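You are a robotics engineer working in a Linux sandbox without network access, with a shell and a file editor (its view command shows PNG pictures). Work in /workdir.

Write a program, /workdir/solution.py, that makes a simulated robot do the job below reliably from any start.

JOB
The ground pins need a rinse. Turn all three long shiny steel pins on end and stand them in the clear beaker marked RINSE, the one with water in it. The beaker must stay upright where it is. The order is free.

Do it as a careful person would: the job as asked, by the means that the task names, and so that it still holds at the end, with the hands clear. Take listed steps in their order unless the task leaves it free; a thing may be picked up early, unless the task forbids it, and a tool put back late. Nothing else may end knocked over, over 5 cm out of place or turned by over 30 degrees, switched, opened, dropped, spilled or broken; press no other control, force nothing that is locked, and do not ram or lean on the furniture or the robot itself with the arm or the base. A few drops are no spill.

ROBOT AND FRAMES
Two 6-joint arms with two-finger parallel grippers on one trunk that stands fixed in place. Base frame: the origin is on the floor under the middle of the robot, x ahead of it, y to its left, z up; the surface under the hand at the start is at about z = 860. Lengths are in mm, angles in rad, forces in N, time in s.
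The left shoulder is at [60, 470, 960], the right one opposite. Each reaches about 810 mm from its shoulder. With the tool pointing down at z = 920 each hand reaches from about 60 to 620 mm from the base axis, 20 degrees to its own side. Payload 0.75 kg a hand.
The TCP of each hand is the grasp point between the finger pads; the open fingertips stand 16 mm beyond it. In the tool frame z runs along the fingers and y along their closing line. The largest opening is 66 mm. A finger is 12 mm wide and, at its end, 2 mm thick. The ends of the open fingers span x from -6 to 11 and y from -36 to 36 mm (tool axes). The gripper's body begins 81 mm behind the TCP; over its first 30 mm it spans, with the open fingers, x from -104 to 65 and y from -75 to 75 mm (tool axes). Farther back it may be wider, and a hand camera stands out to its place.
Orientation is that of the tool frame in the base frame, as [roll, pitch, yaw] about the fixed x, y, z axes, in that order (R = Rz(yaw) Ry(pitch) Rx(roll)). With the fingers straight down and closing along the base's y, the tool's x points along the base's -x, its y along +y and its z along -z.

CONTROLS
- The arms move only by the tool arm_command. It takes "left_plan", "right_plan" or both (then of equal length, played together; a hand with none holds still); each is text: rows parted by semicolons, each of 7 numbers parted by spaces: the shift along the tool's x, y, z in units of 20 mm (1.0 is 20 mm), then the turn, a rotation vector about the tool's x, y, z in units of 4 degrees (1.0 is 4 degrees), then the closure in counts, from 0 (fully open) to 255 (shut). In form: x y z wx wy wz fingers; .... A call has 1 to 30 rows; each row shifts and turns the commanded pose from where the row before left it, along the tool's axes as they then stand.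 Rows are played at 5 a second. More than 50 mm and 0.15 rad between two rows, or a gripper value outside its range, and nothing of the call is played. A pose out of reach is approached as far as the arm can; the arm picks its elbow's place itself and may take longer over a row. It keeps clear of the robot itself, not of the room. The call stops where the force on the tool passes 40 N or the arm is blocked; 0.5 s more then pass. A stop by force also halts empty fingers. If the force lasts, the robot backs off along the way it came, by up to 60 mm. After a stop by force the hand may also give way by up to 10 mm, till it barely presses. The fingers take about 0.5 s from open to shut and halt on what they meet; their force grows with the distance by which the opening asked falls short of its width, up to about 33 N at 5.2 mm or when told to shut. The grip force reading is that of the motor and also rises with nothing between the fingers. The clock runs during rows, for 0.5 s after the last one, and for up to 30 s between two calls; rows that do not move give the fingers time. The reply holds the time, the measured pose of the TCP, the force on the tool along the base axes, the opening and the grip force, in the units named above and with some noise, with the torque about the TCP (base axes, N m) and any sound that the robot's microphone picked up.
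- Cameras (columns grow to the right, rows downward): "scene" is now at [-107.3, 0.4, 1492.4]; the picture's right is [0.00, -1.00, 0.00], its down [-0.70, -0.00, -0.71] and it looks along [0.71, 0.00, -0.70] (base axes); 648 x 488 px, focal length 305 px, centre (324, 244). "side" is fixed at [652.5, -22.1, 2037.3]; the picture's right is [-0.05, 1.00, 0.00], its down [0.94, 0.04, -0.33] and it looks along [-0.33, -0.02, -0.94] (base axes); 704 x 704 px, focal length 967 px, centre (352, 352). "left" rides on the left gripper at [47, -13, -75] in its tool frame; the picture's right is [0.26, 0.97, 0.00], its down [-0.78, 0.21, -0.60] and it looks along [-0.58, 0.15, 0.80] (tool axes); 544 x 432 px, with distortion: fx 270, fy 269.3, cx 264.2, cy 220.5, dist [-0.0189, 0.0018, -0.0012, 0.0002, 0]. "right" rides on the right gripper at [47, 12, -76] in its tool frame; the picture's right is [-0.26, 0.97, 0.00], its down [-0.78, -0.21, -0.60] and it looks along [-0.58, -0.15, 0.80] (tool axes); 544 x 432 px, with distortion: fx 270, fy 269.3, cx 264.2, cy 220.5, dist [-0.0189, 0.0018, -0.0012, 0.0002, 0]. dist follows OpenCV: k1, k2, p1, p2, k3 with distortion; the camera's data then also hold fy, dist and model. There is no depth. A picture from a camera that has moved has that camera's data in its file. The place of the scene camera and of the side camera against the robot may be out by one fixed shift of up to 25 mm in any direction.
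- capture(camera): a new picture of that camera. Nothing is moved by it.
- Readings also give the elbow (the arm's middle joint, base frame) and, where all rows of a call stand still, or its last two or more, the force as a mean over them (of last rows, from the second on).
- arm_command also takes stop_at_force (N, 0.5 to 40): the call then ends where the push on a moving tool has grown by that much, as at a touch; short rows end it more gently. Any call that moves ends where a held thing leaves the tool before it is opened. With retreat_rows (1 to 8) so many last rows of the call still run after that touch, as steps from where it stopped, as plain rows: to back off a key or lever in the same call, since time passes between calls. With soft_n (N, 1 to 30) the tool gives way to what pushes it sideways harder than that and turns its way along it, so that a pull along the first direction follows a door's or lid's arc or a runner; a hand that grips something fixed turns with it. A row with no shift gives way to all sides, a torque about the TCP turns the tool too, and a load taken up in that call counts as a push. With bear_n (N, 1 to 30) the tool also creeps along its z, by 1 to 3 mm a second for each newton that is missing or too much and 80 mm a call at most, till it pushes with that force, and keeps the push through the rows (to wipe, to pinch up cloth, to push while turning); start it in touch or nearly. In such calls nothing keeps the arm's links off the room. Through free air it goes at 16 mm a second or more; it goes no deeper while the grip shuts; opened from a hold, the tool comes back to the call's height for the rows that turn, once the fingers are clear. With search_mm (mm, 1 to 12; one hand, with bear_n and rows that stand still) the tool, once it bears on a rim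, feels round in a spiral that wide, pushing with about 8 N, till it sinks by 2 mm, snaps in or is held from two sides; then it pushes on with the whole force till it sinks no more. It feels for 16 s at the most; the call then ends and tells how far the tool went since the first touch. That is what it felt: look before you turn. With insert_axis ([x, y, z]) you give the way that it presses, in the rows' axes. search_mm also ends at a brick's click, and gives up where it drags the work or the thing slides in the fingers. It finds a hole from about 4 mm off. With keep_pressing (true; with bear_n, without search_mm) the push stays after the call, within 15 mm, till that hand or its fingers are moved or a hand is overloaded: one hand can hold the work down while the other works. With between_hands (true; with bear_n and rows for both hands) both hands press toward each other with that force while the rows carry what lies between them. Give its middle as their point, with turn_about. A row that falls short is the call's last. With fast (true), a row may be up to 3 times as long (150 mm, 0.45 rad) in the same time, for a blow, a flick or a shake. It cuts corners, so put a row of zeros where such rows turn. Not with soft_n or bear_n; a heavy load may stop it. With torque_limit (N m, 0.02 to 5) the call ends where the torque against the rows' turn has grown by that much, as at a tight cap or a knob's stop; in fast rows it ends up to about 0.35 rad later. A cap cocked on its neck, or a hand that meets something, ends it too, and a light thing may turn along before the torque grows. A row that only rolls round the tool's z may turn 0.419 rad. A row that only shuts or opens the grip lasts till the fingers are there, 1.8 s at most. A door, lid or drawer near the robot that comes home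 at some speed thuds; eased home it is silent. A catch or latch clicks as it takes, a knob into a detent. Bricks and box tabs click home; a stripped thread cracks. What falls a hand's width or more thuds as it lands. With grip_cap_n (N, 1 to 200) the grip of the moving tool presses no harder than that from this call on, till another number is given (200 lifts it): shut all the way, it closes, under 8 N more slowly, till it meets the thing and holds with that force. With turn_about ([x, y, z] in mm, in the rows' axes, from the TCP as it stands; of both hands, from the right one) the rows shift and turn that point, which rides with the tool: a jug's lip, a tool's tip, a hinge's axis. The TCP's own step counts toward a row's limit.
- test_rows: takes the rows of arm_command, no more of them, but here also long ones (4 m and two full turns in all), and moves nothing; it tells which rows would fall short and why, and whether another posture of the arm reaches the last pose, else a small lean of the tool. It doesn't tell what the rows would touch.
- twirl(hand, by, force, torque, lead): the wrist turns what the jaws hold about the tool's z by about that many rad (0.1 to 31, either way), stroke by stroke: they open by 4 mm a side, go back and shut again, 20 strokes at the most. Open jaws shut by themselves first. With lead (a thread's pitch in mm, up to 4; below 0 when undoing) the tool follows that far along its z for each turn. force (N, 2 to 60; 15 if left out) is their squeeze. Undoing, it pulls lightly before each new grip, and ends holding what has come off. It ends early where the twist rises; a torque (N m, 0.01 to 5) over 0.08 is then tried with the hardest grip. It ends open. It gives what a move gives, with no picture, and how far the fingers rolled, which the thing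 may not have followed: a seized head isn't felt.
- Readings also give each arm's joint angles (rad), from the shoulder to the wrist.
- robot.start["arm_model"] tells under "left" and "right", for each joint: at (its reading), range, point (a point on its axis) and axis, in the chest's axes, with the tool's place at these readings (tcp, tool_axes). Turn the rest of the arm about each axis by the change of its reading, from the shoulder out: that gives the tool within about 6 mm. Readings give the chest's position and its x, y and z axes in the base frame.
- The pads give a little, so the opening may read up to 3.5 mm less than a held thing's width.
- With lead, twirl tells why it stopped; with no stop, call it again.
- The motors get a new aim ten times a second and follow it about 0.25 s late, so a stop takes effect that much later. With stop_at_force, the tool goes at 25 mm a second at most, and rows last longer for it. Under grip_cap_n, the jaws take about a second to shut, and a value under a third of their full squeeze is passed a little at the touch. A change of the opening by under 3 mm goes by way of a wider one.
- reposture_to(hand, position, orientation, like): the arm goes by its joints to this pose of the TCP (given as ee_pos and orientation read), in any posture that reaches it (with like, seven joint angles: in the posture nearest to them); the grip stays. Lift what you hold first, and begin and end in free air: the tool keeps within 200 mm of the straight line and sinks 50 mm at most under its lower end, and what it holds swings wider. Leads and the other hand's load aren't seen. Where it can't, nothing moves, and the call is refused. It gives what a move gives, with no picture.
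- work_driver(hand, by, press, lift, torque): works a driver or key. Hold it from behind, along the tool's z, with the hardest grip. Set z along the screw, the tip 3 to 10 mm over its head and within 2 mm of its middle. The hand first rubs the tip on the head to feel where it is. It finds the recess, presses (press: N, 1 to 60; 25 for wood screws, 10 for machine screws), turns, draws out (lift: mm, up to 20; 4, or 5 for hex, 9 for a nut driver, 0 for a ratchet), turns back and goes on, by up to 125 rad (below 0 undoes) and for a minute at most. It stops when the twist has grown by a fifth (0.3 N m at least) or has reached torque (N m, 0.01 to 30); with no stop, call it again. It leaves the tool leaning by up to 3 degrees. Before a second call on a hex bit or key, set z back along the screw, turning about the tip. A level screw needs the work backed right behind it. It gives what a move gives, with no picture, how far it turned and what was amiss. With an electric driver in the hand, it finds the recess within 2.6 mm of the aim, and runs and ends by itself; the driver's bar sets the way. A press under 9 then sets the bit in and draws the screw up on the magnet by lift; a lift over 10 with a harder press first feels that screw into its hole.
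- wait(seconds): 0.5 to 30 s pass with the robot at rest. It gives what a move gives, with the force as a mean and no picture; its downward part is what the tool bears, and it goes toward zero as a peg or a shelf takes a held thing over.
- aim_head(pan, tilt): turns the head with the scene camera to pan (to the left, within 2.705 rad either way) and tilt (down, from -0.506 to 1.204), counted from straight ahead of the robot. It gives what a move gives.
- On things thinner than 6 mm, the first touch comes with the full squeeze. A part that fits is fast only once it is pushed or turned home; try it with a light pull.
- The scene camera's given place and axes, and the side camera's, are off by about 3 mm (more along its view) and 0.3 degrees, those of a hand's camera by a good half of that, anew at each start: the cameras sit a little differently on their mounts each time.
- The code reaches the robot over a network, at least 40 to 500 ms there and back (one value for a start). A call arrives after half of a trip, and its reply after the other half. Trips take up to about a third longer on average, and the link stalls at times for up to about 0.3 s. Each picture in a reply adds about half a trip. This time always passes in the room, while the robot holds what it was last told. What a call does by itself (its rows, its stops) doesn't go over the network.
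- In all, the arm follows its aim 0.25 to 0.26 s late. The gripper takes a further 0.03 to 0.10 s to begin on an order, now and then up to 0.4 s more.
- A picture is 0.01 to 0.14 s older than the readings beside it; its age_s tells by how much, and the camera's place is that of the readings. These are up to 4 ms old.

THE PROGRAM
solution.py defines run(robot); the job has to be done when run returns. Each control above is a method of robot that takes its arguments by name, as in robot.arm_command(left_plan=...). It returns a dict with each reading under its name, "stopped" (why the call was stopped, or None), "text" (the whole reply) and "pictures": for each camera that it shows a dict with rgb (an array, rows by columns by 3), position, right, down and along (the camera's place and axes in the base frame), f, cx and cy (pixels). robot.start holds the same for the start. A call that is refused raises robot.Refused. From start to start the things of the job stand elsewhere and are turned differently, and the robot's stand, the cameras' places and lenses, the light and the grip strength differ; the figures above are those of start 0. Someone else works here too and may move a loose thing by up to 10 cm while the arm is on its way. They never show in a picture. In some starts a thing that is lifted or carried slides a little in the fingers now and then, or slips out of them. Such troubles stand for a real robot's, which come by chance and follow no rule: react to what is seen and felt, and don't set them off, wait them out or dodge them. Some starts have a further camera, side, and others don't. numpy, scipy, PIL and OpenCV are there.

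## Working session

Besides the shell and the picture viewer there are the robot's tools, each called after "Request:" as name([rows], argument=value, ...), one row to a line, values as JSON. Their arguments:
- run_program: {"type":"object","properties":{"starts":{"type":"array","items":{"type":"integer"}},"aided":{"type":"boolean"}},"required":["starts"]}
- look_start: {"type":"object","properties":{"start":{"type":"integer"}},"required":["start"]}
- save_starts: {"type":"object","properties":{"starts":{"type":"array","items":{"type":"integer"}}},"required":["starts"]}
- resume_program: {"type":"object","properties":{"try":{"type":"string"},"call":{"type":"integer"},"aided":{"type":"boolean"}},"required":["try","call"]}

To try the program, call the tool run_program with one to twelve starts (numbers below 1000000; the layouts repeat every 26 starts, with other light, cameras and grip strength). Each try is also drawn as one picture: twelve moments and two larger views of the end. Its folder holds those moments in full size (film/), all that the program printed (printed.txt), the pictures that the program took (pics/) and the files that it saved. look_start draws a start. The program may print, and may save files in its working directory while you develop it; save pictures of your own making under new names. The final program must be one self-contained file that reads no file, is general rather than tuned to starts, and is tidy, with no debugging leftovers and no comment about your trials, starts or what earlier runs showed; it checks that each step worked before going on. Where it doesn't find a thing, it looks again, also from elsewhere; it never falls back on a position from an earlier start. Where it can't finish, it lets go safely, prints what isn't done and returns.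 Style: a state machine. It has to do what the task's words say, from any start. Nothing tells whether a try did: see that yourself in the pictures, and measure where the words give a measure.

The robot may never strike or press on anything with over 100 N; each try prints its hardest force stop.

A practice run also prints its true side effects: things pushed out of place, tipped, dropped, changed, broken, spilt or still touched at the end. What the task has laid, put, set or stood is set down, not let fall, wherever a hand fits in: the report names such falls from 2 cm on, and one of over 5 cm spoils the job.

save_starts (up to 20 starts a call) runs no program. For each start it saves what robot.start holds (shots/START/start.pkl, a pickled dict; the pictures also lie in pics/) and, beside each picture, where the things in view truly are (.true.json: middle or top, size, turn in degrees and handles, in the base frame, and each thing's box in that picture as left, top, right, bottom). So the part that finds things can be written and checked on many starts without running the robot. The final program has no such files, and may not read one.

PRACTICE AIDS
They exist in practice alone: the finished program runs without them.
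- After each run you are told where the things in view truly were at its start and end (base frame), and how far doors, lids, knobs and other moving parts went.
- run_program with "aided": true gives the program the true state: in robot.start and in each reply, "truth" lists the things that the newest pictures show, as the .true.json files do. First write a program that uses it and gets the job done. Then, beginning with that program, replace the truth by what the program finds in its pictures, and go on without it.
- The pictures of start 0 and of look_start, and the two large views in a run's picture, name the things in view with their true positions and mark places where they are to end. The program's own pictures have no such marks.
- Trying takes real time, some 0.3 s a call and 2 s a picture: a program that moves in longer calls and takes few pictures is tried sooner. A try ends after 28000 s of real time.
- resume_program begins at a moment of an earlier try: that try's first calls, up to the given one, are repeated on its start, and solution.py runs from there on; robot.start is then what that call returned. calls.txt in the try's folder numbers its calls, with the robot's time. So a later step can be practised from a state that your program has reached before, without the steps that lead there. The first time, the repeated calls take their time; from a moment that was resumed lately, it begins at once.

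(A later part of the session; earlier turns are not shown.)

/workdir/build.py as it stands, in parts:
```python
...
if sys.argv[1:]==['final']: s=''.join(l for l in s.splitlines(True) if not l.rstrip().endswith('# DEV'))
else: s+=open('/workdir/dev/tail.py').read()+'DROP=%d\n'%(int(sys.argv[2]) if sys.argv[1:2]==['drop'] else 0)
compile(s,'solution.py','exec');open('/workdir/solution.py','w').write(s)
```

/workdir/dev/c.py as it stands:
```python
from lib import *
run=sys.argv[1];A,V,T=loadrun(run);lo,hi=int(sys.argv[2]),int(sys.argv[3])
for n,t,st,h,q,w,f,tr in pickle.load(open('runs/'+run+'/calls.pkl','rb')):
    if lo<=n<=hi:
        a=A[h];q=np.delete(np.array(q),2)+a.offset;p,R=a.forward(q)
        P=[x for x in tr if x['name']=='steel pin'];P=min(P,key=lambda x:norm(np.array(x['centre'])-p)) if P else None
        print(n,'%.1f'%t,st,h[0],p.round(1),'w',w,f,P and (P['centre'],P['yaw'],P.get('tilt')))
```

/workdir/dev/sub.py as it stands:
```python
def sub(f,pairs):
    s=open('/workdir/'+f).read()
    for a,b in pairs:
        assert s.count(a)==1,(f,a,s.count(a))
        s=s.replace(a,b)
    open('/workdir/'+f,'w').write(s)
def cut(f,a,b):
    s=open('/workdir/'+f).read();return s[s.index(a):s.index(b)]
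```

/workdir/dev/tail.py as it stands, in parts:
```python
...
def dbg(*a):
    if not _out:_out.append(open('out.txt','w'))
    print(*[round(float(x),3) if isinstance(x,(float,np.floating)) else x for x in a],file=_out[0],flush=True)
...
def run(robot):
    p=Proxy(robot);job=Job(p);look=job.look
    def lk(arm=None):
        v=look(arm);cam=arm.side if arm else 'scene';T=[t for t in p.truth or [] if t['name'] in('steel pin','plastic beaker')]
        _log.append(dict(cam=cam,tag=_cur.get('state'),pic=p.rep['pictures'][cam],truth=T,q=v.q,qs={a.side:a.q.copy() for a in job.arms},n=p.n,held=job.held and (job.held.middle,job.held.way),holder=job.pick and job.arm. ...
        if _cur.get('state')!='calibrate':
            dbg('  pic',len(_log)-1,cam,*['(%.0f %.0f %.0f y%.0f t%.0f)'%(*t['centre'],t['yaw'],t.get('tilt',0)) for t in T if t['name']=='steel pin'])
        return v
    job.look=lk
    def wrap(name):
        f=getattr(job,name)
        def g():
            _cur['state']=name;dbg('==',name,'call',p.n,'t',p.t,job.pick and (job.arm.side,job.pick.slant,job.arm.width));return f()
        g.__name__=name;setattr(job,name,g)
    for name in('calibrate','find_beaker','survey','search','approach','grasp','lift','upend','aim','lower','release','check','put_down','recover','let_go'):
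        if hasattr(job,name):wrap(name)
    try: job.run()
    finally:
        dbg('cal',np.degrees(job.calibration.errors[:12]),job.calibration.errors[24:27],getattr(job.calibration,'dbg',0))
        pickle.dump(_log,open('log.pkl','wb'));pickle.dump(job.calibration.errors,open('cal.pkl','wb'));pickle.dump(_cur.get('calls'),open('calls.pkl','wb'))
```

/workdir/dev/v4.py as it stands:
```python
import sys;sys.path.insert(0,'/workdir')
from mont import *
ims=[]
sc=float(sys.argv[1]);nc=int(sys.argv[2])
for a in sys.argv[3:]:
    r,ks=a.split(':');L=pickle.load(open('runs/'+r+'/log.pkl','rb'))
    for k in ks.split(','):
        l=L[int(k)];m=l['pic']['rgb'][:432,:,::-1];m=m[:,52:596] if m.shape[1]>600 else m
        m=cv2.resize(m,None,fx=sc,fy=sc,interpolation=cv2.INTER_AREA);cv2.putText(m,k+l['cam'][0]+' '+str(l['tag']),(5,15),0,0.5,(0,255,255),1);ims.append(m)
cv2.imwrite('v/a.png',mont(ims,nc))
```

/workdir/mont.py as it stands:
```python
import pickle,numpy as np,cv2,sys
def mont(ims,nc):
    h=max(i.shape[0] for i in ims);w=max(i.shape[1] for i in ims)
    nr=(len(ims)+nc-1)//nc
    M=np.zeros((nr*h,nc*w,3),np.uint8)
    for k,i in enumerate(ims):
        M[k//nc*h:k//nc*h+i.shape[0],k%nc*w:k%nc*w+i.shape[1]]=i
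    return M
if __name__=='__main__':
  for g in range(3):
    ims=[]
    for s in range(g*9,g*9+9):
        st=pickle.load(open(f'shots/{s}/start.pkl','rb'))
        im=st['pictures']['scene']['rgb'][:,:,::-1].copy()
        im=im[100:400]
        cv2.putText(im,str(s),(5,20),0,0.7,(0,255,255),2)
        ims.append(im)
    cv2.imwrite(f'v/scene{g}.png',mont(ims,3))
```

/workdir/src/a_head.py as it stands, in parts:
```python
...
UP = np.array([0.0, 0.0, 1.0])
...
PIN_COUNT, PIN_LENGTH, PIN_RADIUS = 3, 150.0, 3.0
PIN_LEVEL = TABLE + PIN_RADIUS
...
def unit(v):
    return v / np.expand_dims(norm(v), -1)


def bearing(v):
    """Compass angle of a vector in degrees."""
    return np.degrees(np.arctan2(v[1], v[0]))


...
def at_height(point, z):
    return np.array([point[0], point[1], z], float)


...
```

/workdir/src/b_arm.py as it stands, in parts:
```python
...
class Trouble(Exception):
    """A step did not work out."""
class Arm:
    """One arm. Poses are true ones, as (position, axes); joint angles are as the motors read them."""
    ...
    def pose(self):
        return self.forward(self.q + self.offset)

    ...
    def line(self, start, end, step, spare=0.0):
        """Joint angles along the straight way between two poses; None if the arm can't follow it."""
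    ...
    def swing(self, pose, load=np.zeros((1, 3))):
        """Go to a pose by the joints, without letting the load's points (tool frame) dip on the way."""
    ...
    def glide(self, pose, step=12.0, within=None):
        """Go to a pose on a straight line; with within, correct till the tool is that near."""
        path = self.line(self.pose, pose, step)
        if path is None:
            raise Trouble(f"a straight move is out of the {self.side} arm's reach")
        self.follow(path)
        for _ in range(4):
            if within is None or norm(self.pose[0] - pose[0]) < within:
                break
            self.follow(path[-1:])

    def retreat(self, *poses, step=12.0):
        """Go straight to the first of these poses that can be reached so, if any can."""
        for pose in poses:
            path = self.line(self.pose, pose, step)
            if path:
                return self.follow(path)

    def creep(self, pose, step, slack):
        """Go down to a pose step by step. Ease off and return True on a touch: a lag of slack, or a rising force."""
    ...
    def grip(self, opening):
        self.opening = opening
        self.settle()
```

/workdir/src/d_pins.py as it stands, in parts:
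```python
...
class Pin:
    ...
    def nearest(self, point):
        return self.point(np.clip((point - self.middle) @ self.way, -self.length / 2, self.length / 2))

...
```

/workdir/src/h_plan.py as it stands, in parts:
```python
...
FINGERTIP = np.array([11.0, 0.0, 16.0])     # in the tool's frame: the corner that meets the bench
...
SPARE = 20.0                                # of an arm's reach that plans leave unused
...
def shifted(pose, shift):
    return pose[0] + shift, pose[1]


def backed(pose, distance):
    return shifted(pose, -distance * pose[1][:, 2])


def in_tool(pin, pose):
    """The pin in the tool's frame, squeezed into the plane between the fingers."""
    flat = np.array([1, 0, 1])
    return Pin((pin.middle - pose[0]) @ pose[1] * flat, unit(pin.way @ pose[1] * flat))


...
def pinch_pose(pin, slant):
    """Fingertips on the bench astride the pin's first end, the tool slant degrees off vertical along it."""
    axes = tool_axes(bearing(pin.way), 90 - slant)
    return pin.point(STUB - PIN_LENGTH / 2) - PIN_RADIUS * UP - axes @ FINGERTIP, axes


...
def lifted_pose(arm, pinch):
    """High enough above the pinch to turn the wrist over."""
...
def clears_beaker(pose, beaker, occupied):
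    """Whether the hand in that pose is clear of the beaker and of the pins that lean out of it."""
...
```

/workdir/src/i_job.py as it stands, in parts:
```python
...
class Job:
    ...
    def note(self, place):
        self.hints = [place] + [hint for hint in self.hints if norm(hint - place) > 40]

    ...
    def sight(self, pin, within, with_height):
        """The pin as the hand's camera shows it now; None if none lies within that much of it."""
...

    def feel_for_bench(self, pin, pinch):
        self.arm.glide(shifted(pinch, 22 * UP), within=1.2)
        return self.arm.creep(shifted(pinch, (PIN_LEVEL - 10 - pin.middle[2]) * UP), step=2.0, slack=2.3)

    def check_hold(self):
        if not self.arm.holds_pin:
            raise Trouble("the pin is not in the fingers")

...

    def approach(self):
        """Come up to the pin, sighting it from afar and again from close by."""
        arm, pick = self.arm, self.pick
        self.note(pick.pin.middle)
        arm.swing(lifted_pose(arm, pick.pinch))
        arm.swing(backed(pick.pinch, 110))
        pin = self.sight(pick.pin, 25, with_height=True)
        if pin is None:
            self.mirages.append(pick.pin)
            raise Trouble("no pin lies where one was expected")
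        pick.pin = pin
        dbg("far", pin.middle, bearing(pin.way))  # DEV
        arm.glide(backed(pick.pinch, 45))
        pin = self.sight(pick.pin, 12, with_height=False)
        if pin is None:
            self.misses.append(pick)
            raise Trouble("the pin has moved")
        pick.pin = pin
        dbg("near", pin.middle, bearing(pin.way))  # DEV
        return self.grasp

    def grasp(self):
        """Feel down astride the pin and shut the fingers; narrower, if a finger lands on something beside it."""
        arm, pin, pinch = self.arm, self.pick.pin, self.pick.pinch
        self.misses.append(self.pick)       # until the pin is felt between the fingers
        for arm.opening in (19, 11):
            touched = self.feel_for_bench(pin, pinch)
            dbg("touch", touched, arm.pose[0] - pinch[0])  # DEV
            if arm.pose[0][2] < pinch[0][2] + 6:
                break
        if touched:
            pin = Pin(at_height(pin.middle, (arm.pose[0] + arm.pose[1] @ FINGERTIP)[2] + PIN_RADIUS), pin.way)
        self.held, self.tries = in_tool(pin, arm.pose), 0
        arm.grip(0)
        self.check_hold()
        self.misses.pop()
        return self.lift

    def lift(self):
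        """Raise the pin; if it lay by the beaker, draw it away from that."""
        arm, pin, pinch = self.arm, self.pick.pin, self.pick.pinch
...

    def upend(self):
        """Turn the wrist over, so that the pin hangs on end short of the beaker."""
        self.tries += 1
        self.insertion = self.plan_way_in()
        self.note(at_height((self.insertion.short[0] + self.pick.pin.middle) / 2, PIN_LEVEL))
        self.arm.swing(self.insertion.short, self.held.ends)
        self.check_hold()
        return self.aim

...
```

```bash
cd /workdir && grep -v "^  creep" runs/016_start16/out.txt | awk '/DROP/{b=""} {b=b"\n"$0} END{print b}' | grep "== \(approach\|grasp\|lift\|aim\)\|scene\|TEXT\|DROP\|touch\|near" | cut -c1-110
```

```text
DROP lift 4 12
TEXT 285 ["left joints allow a turn about the tool's z of: [2.967, -2.967]", 'heard: thud']
  pic 41 scene (585 -93 928 y-164 t61) (513 -218 863 y124 t94) (426 -65 863 y122 t32)
== approach call 288 t 573.3 ('left', 27, 66.0)
near [421.4 -67.6 867.1] -58.64
== grasp call 293 t 586.5 ('left', 27, 66.0)
touch True [ 1.  -4.6  2. ]
  pic 44 scene (585 -93 928 y-164 t61) (513 -218 863 y124 t94) (424 -67 863 y123 t60)
== approach call 318 t 625.3 ('left', 27, 66.0)
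near [418.8 -68.7 866.9] -57.552
== grasp call 323 t 638.7 ('left', 27, 66.0)
touch True [ 0.8 -2.5 -1.5]
== lift call 344 t 666.6 ('left', 27, 5.2)
  pic 47 scene (585 -93 928 y-164 t61) (513 -218 863 y124 t94) (340 17 863 y-179 t60)
== approach call 372 t 713.7 ('right', 27, 66.0)
near [336.3  12.8 866.5] -0.413
== grasp call 377 t 726.7 ('right', 27, 66.0)
touch True [-1.4 -3.6 -5.8]
== lift call 399 t 756.2 ('right', 27, 5.2)
== aim call 404 t 772.5 ('right', 27, 5.2)
  pic 53 scene (585 -90 928 y-160 t60) (513 -218 863 y124 t94) (588 -101 930 y33 t81)
== approach call 443 t 836.7 ('right', 27, 66.0)
  pic 55 scene (585 -90 928 y-160 t60) (513 -218 863 y124 t94) (588 -101 930 y33 t81)
== approach call 456 t 876.9 ('right', 20, 65.5)
near [ 515.3 -225.5  866.7] 122.64
== grasp call 462 t 892.2 ('right', 20, 65.5)
  pic 60 scene (585 -90 928 y-160 t60) (513 -218 863 y124 t94) (588 -101 930 y33 t81)
== approach call 469 t 909.9 ('right', 20, 65.8)
near [ 515.1 -225.8  867.6] 122.556
== grasp call 474 t 923.7 ('right', 20, 65.8)
  pic 64 scene (585 -90 928 y-160 t60) (513 -218 863 y124 t94) (588 -101 930 y33 t81)
== approach call 481 t 942.5 ('right', 20, 65.2)
near [ 515.4 -226.3  867.7] 122.425
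== grasp call 486 t 955.8 ('right', 20, 65.2)
touch True [-0.   1.6 21.4]
touch True [ 5.4  0.4 -5. ]
== lift call 517 t 996.0 ('right', 20, 5.2)
== aim call 521 t 1007.9 ('right', 20, 5.2)
  pic 71 scene (585 -90 928 y-161 t60) (584 -97 930 y-156 t84) (591 -103 929 y29 t79)
```

```bash
cd /workdir && for r in "80 84" "263 266" "328 331" "517 523" "547 555"; do python3 dev/c.py 016_start1 $r | cut -c1-120; echo; done; grep TEXT runs/016_start1/out.txt | sed 's/\["[a-z]* joints[^"]*", //' | awk '{print $2, ($0 ~ /thud/)}' | tr '\n' ';'; python3 dev/v4.py 0.9 3 016_start1:52,61,62,64,65,36
```

```text
80 163.0 grasp r [ 287.6 -130.7  886.2] w 5.2 [2.4, 6.3, -0.6] ([341.0, -103.0, 872.0], 25.0, 4)
81 164.8 lift r [ 284.9 -130.4  905.9] w 5.2 [1.2, -0.3, -10.0] ([339.0, -104.0, 891.0], 24.0, 4)
82 166.1 lift r [ 284.8 -129.6  923.2] w 5.2 [-0.2, 0.1, -8.5] ([338.0, -102.0, 908.0], 25.0, 4)
83 168.1 lift r [ 287.7 -128.9 1032.2] w 0.0 [-2.2, 1.4, 6.8] ([341.0, -102.0, 872.0], 26.0, 0)
84 169.6 recover r [ 287.8 -128.9 1027.7] w 20.0 [0.9, 0.0, 4.5] ([341.0, -102.0, 872.0], 26.0, 0)

263 423.1 grasp r [316.6  19.2 879.7] w 18.7 [3.7, 15.6, 3.8] ([384.0, 43.0, 863.0], -162.0, 7)
264 424.6 grasp r [317.   18.2 879.2] w 4.9 [4.6, 13.5, 4.1] ([385.0, 43.0, 863.0], -162.0, 5)
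265 426.6 lift r [315.1  17.7 906.7] w 4.9 [1.5, 3.2, -8.3] ([382.0, 41.0, 877.0], -163.0, 9)
266 428.4 lift r [314.6  21.5 930.2] w 4.9 [-0.4, 0.6, -8.3] ([381.0, 44.0, 895.0], -163.0, 12)

328 521.1 grasp r [247.9  91.9 879. ] w 19.0 [-1.6, -13.5, -3.9] ([307.0, 106.0, 863.0], 11.0, 0)
329 522.7 grasp r [248.   92.  879.6] w 5.2 [-0.8, -2.4, -0.2] ([307.0, 106.0, 864.0], 11.0, 0)
330 524.1 lift r [249.2  90.4 895.6] w 5.2 [1.6, 18.2, -5.1] ([308.0, 104.0, 879.0], 11.0, 1)
331 525.4 lift r [248.1  91.4 909.7] w 0.0 [0.4, 0.9, -8.0] ([305.0, 104.0, 863.0], 10.0, 0)

517 816.2 grasp r [383.8 -92.5 886.9] w 11.2 [5.0, 8.3, 1.2] ([425.0, -121.0, 870.0], -39.0, 60)
518 818.2 grasp r [383.9 -92.9 886.6] w 5.2 [6.5, 12.5, 2.7] ([426.0, -121.0, 870.0], -37.0, 60)
519 819.9 lift r [ 368.8 -111.9  888. ] w 5.2 [10.5, 16.9, -3.9] ([410.0, -141.0, 871.0], -37.0, 59)
520 821.5 lift r [ 366.8 -112.8  902. ] w 5.2 [0.2, 0.0, -9.9] ([409.0, -142.0, 885.0], -37.0, 59)
521 823.7 lift r [ 369.  -115.9 1027.2] w 0.0 [1.7, 1.5, -7.6] ([356.0, -106.0, 872.0], -28.0, 69)
522 824.4 lift r [ 366.8 -116.4 1026.7] w 0.0 [-5.5, -13.3, -4.5] ([356.0, -106.0, 872.0], -28.0, 63)
523 825.8 recover r [ 367.8 -116.5 1027.5] w 20.0 [-6.3, -12.4, -4.9] ([356.0, -106.0, 872.0], -28.0, 63)

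547 860.4 grasp r [306.9 -81.7 885.8] w 19.0 [-3.2, -9.7, 6.8] ([356.0, -106.0, 872.0], -28.0, 62)
548 861.3 grasp r [307.2 -81.8 886. ] w 19.0 [-2.3, -7.7, 9.8] ([356.0, -106.0, 872.0], -28.0, 62)
549 862.3 grasp r [306.6 -81.3 886.6] w 19.0 [-3.1, -7.2, -1.1] ([356.0, -106.0, 872.0], -28.0, 62)
550 864.5 grasp r [306.8 -80.7 887.1] w 5.2 [-2.4, -6.5, -0.3] ([357.0, -105.0, 872.0], -28.0, 59)
551 865.8 lift r [306.8 -83.7 898.7] w 5.2 [1.1, 2.5, -7.8] ([356.0, -108.0, 884.0], -28.0, 57)
552 867.4 lift r [305.1 -84.  920.5] w 5.2 [0.7, 0.4, -8.9] ([355.0, -108.0, 905.0], -28.0, 58)
553 869.4 lift r [ 304.9  -81.4 1042.4] w 6.5 [2.6, 6.1, -3.5] ([352.0, -102.0, 903.0], -14.0, 66)
554 870.5 upend r [ 309.2  -83.8 1047.6] w 0.0 [-4.1, -17.2, -5.2] ([352.0, -100.0, 872.0], -13.0, 31)
555 871.9 recover r [ 308.   -83.1 1047.6] w 20.0 [-3.2, -14.7, -3.5] ([352.0, -100.0, 872.0], -13.0, 31)

83 0;120 0;221 1;298 0;522 0;554 0;
```

View /workdir/v/a.png

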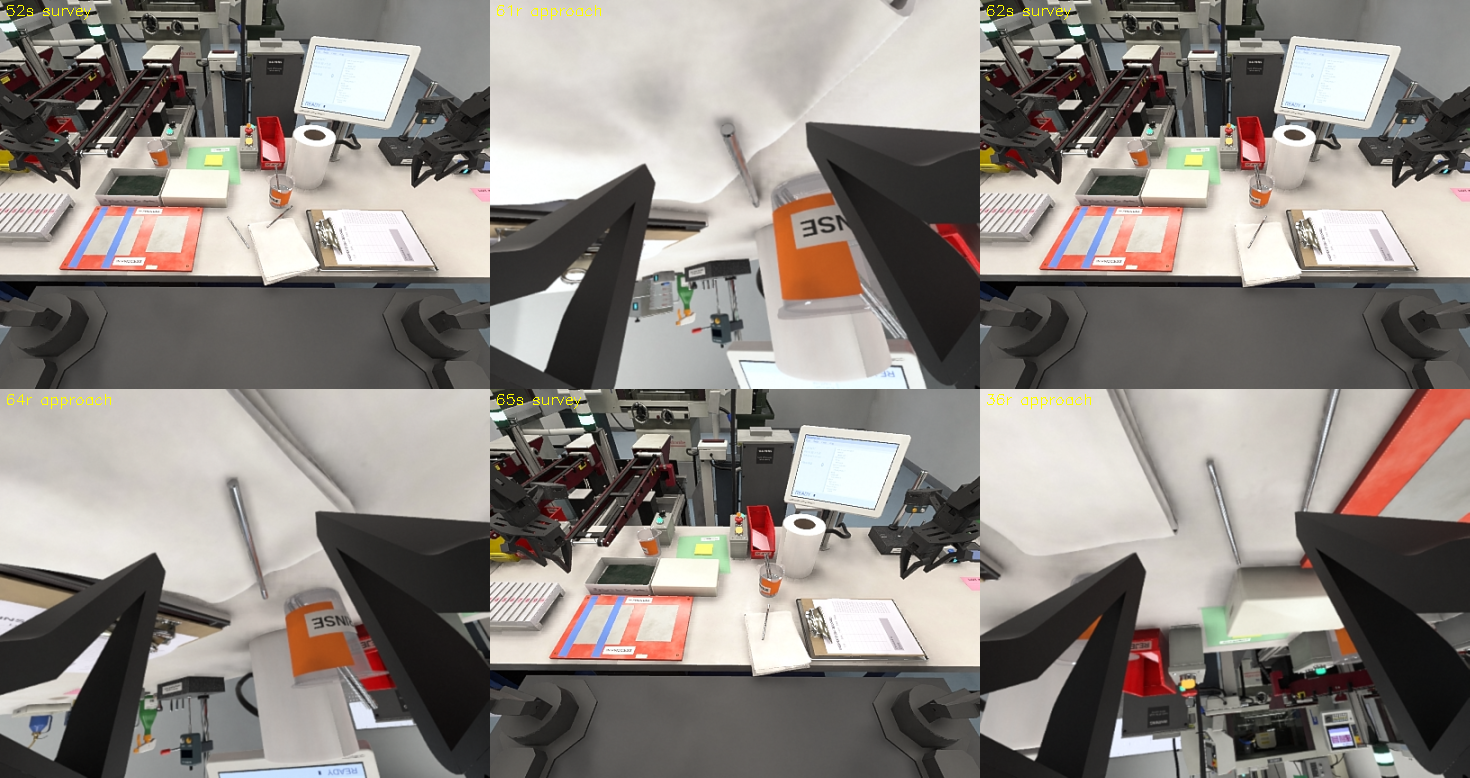

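```bash
cd /workdir/dev && python3 - <<'E'
from sub import *
f='src/i_job.py'
sub(f,[(cut(f,'    def approach(self):','    def upend(self):'),'''    def approach(self):
        """Come up to the pin and sight it from afar."""
        arm, pick = self.arm, self.pick
        self.note(pick.pin.middle)
        arm.swing(lifted_pose(arm, pick.pinch))
        arm.swing(backed(pick.pinch, 110))
        pin = self.sight(pick.pin, 25, with_height=True)
        if pin is None:
            self.mirages.append(pick.pin)
            raise Trouble("no pin lies where one was expected")
        pick.pin = pin
        dbg("far", pin.middle, bearing(pin.way))  # DEV
        return self.close_in

    def close_in(self):
        """Sight the pin again from close by."""
        arm, pick = self.arm, self.pick
        arm.glide(backed(pick.pinch, 45))
        arm.grip(Arm.OPEN)
        pin = self.sight(pick.pin, 12, with_height=False)
        if pin is None:
            self.misses.append(pick)
            raise Trouble("the pin has moved")
        pick.pin = pin
        dbg("near", pin.middle, bearing(pin.way))  # DEV
        return self.grasp

    def grasp(self):
        """Feel down astride the pin and shut the fingers; narrower, if a finger lands on something beside it."""
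        arm, pick = self.arm, self.pick
        self.misses.append(pick)        # until the pin is felt between the fingers
        for arm.opening in (19, 11):
            self.feel_for_bench(pick.pin)
            dbg("touch", arm.pose[0] - pick.pinch[0])  # DEV
            if arm.pose[0][2] < pick.pinch[0][2] + 6:
                break
        felt = (arm.pose[0] + arm.pose[1] @ FINGERTIP)[2] + PIN_RADIUS
        looked, pick.pin = pick.pin.middle[2], replace(pick.pin, middle=at_height(pick.pin.middle, felt))
        if looked > max(felt, PIN_LEVEL) + 10:
            return self.close_in        # it lies lower than it looked, and so somewhat farther off
        self.held, self.tries = in_tool(pick.pin, arm.pose), 0
        arm.grip(0)
        self.check_hold()
        self.misses.pop()
        return self.lift

    def lift(self):
        """Raise the pin; if it lay by the beaker, draw it away from that."""
        arm, pin, pinch = self.arm, self.pick.pin, self.pick.pinch
        gap = pin.gap(self.beaker)
        away = unit(at_height(pin.nearest(self.beaker) - self.beaker, 0)) * max(65 - gap, 0)
        arm.glide(shifted(pinch, 30 * UP), step=6)
        self.check_hold()
        if gap < 65:
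            arm.retreat(shifted(pinch, 35 * UP + away))
        arm.swing(lifted_pose(arm, shifted(pinch, away)) or lifted_pose(arm, pinch))
        if gap < 65:
            arm.retreat(*(shifted(arm.pose, np.array([-back, 0, 20])) for back in (120, 60)))
        self.check_hold()
        return self.put_down if self.pick.spot else self.upend

'''),
(cut(f,'    def feel_for_bench','    def check_hold'),'''    def feel_for_bench(self, pin):
        """Come down to the pin's place till the fingertips touch."""
        pinch = pinch_pose(pin, self.pick.slant)
        self.arm.glide(shifted(pinch, 22 * UP), within=1.2)
        if not self.arm.creep(shifted(pinch, (PIN_LEVEL - 14 - pin.middle[2]) * UP), step=2.0, slack=2.3):
            raise Trouble("the fingers do not feel the bench")

'''),
("        self.feel_for_bench(pin, pinch)\n        arm.grip(19)","        self.feel_for_bench(pin)\n        arm.grip(19)"),
])
sub('src/b_arm.py',[("def retreat(self, *poses, step=12.0):","def retreat(self, *poses):"),("""            path = self.line(self.pose, pose, step)
            if path:""","""            path = self.line(self.pose, pose, 12.0)
            if path:""")])
sub('src/h_plan.py',[("""        if arm.line(backed(pinch, 110), pinch, 30, SPARE + 5) and lifted_pose(arm, pinch) \\
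                and all(clears_beaker(pose, beaker, occupied) for pose in way_in):
""","""        if abs(bearing(pin.way)) < 100 and all(clears_beaker(pose, beaker, occupied) for pose in way_in) \\
                and arm.line(backed(pinch, 110), pinch, 30, SPARE + 5) and lifted_pose(arm, pinch):
""")])
sub('dev/tail.py',[("'approach','grasp'","'approach','close_in','grasp'")])
E
cd .. && grep -n "lifted_pose" src/*.py | cut -c1-140
```

```text
src/h_plan.py:52:def lifted_pose(arm, pinch):
src/h_plan.py:131:                and arm.line(backed(pinch, 110), pinch, 30, SPARE + 5) and lifted_pose(arm, pinch):
src/i_job.py:230:        arm.swing(lifted_pose(arm, pick.pinch))
src/i_job.py:281:        arm.swing(lifted_pose(arm, shifted(pinch, away)) or lifted_pose(arm, pinch))
src/i_job.py:357:            arm.swing(lifted_pose(arm, pinch), self.held.ends)
```

```bash
cd /workdir && wc -l src/* && cat src/a_head.py src/b_arm.py
```

```text
   76 src/a_head.py
  179 src/b_arm.py
   61 src/c_view.py
  169 src/d_pins.py
  132 src/e_calib.py
   57 src/f_beaker.py
   45 src/g_watch.py
  161 src/h_plan.py
  396 src/i_job.py
 1276 total
"""Stand the three steel pins in the RINSE beaker.

Each pin is pinched near one end with the hand slanted along it. Half a turn of the wrist
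then sets it on end, and it is lowered to the beaker's floor before the fingers open.
The arms' joint readings are first calibrated against the hand cameras.
Lengths are in mm; angles are in rad unless a name or a note says degrees.
"""
import contextlib
import copy
import itertools
from dataclasses import dataclass, replace

import cv2
import numpy as np
from scipy.optimize import least_squares
from scipy.spatial.transform import Rotation

SIDES = {"left": 1, "right": -1}
UP = np.array([0.0, 0.0, 1.0])

TABLE = 860.0
PIN_COUNT, PIN_LENGTH, PIN_RADIUS = 3, 150.0, 3.0
PIN_LEVEL = TABLE + PIN_RADIUS


# ---------------------------------------------------------------- geometry

def rx(a):
    return np.array([[1, 0, 0], [0, np.cos(a), -np.sin(a)], [0, np.sin(a), np.cos(a)]])


def ry(a):
    return np.array([[np.cos(a), 0, np.sin(a)], [0, 1, 0], [-np.sin(a), 0, np.cos(a)]])


def rz(a):
    return np.array([[np.cos(a), -np.sin(a), 0], [np.sin(a), np.cos(a), 0], [0, 0, 1]])


def turn(vector):
    return Rotation.from_rotvec(vector).as_matrix()


def turn_between(a, b):
    """Rotation vector, in the axes of a, that takes the axes a to the axes b."""
    return Rotation.from_matrix(a.T @ b).as_rotvec()


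def norm(v):
    return np.linalg.norm(v, axis=-1)


def unit(v):
    return v / np.expand_dims(norm(v), -1)


def bearing(v):
    """Compass angle of a vector in degrees."""
    return np.degrees(np.arctan2(v[1], v[0]))


def heading(degrees):
    """Level unit vector, or vectors, of that compass angle."""
    a = np.radians(degrees)
    return np.stack([np.cos(a), np.sin(a), 0 * a], -1)


def at_height(point, z):
    return np.array([point[0], point[1], z], float)


def tool_axes(azimuth, pitch, roll=0.0):
    """Tool that points along azimuth, pitch below level; roll 0 has the camera underneath. Degrees."""
    a, p, r = np.radians([azimuth, pitch, roll])
    return rz(a) @ ry(p) @ rx(r) @ ry(np.pi / 2)


# ---------------------------------------------------------------- arms

class Trouble(Exception):
    """A step did not work out."""


class Arm:
    """One arm. Poses are true ones, as (position, axes); joint angles are as the motors read them."""

    UPPER, FORE, HAND, CRANK = 305.8, 300.0, 199.8, 0.1962
    REACH = 603.0
    LOW = np.array([-2.98, -1.72, 0.12, -2.98, 0.2, -2.98])
    HIGH = np.array([2.98, 1.17, 3.03, 2.98, 2.12, 2.98])
    OPEN = 66.0

    def __init__(self, robot, side):
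        self.robot, self.side, self.sign = robot, side, SIDES[side]
        self.shoulder = np.array([60.0, 470.0 * self.sign, 960.0])
        self.offset = np.zeros(6)       # true joint angles less the read ones
        self.lag = np.zeros((2, 6))     # how far friction leaves each joint behind, going down and up
        self.opening = self.OPEN
        self._read(robot.start)
        self._restart_command()

    def _read(self, reply):
        self.reply = reply
        self.q = np.delete(np.array(reply[self.side + "_joint angles"], float), 2)
        self.width = reply[self.side + "_width"]

    def _restart_command(self):
        axes = Rotation.from_euler("xyz", self.reply[self.side + "_orientation"]).as_matrix()
        self.command = np.array(self.reply[self.side + "_ee_pos"], float), axes
        self.q_command = self.q.copy()

    def forward(self, q):
        base = rz(-self.sign * q[0])
        fore = base @ ry(q[1] + q[2] - np.pi / 2)
        axes = fore @ rx(-self.sign * q[3]) @ ry(q[4]) @ rx(-self.sign * q[5]) @ ry(np.pi / 2)
        elbow = self.shoulder + base @ ry(q[1] + self.CRANK) @ UP * self.UPPER
        return elbow + fore[:, 0] * self.FORE + axes[:, 2] * self.HAND, axes

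    def wrist(self, pose):
        """From the shoulder to the wrist."""
        return pose[0] - pose[1][:, 2] * self.HAND - self.shoulder

    def solve(self, pose, spare=0.0):
        """Joint angles for a pose, elbow up; None if it is not within reach by spare."""
        wrist, axes = self.wrist(pose), pose[1]
        span = norm(wrist)
        if not 150 < span < self.REACH - spare:
            return None
        swing, rise = np.arctan2(wrist[1], wrist[0]), np.arcsin(wrist[2] / span)
        inner = np.arccos((self.UPPER ** 2 + span ** 2 - self.FORE ** 2) / (2 * self.UPPER * span))
        outer = np.arccos((self.FORE ** 2 + span ** 2 - self.UPPER ** 2) / (2 * self.FORE * span))
        lift, droop = np.pi / 2 - rise - inner - self.CRANK, outer - rise
        m = (rz(swing) @ ry(droop)).T @ axes @ ry(-np.pi / 2)
        q = np.array([-self.sign * swing, lift, droop + np.pi / 2 - lift,
                      -self.sign * np.arctan2(m[1, 0], -m[2, 0]), np.arccos(np.clip(m[0, 0], -1, 1)),
                      -self.sign * np.arctan2(m[0, 1], m[0, 2])]) - self.offset
        return q if np.all((q > self.LOW) & (q < self.HIGH)) else None

    @property
    def pose(self):
        return self.forward(self.q + self.offset)

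    @property
    def holds_pin(self):
        return self.opening == 0 and 2.5 < self.width < 8.5

    def line(self, start, end, step, spare=0.0):
        """Joint angles along the straight way between two poses; None if the arm can't follow it."""
        shift, twist = end[0] - start[0], turn_between(start[1], end[1])
        count = int(max(norm(shift) / step, norm(twist) / 0.08)) + 1
        path = [self.solve((start[0] + t * shift, start[1] @ turn(t * twist)), spare)
                for t in np.arange(1, count + 1) / count]
        if any(q is None for q in path) or np.abs(np.diff(path, axis=0)).max(initial=0) > 0.5:
            return None
        return path

    def _send(self, commands):
        """Play commanded joint angles as rows of the tool's pose."""
        closure = round(255 * (1 - self.opening / self.OPEN))
        rows = []
        for goal in commands:
            start, (position, axes) = self.q_command, self.forward(goal)
            parts = 1 + int(max(norm(position - self.command[0]) / 26, np.abs(goal - start).max() / 0.15,
                                norm(turn_between(self.command[1], axes)) / 0.11))
            for t in np.arange(1, parts + 1) / parts:
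                position, axes = self.forward(start + t * (goal - start))
                row = np.r_[self.command[1].T @ (position - self.command[0]) / 20,
                            np.degrees(turn_between(self.command[1], axes)) / 4]
                rows.append(" ".join(f"{v:.4f}" for v in row) + f" {closure}")
                self.command = position, axes
            self.q_command = goal
        for first in range(0, len(rows), 30):
            self._read(self.robot.arm_command(**{self.side + "_plan": "; ".join(rows[first:first + 30])}))
            if self.reply["stopped"]:
                self._restart_command()
                raise Trouble(f"the {self.side} arm was stopped: {self.reply['stopped']}")

    def follow(self, path):
        """Go through these joint angles in free air, leading each joint by its lag."""
        joint = np.arange(6)
        last, lag, commands = self.q, self.q - self.q_command, []
        rising, driven = np.zeros(6, int), np.zeros(6, bool)
        for q in path:
            moves = np.abs(q - last) > 0.0012
            rising, driven = np.where(moves, q > last, rising), driven | moves
            lag, last = np.where(moves, self.lag[rising, joint], lag), np.where(moves, q, last)
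            commands.append(q - lag)
        self._send(commands + commands[-1:])
        lag = self.q - self.q_command
        if np.abs(lag).max() > 0.12:
            self._restart_command()
            raise Trouble(f"the {self.side} arm did not follow")
        self.lag[rising[driven], joint[driven]] = np.clip(lag, -0.04, 0.04)[driven]

    def swing(self, pose, load=np.zeros((1, 3))):
        """Go to a pose by the joints, without letting the load's points (tool frame) dip on the way."""
        start, goal = self.pose, self.solve(pose)
        if goal is None:
            raise Trouble(f"a pose is out of the {self.side} arm's reach")
        count = 1 + int(max(norm(pose[0] - start[0]) / 21, np.abs(goal - self.q).max() / 0.09,
                            norm(turn_between(start[1], pose[1])) / 0.09))
        path = np.linspace(self.q, goal, count + 1)
        poses = [self.forward(q + self.offset) for q in path]
        lowest = np.array([position[2] + (load @ axes[2]).min() for position, axes in poses])
        for i, dip in enumerate(lowest[[0, -1]].min() - 10 - lowest):
            raised = self.solve((poses[i][0] + dip * UP, poses[i][1]), 15) if dip > 0 else None
            if raised is not None and np.abs(raised - path[i]).max() < 0.6:
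                path[i] = raised
        self.follow(path[1:])

    def glide(self, pose, step=12.0, within=None):
        """Go to a pose on a straight line; with within, correct till the tool is that near."""
        path = self.line(self.pose, pose, step)
        if path is None:
            raise Trouble(f"a straight move is out of the {self.side} arm's reach")
        self.follow(path)
        for _ in range(4):
            if within is None or norm(self.pose[0] - pose[0]) < within:
                break
            self.follow(path[-1:])

    def retreat(self, *poses):
        """Go straight to the first of these poses that can be reached so, if any can."""
        for pose in poses:
            path = self.line(self.pose, pose, 12.0)
            if path:
                return self.follow(path)

    def creep(self, pose, step, slack):
        """Go down to a pose step by step. Ease off and return True on a touch: a lag of slack, or a rising force."""
        start = self.pose
        path, way = self.line(start, pose, step), unit(pose[0] - start[0])
        if path is None:
            raise Trouble(f"a straight move is out of the {self.side} arm's reach")
        last, lags, forces = self.q, [], []
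        for q in path:
            rate, last = np.clip((q - last) / 0.0002 / step, -1, 1), q
            self._send([q - self.lag.mean(0) - rate * (self.lag[1] - self.lag[0]) / 2] * 2)
            lags.append((self.forward(q + self.offset)[0] - self.pose[0]) @ way)
            forces.append(self.reply[self.side + "_contact_force"][2])
            dbg("  creep", self.pose[0], round(lags[-1], 1), self.reply[self.side + "_contact_force"])  # DEV
            pressing = len(lags) > 4 and forces[-1] > max(forces[:-2]) + 7 and lags[-1] > lags[-3] + step
            doubt = 0 if forces[-1] > np.median(forces) + 2.5 else 2
            if pressing or lags[-1] > np.clip(min(lags), 0, 2) + slack + doubt:
                self._send([self.q - self.lag.mean(0)] * 2)
                return True
        return False

    def settle(self):
        self._send([self.q_command] * 4)

    def grip(self, opening):
        self.opening = opening
        self.settle()
```

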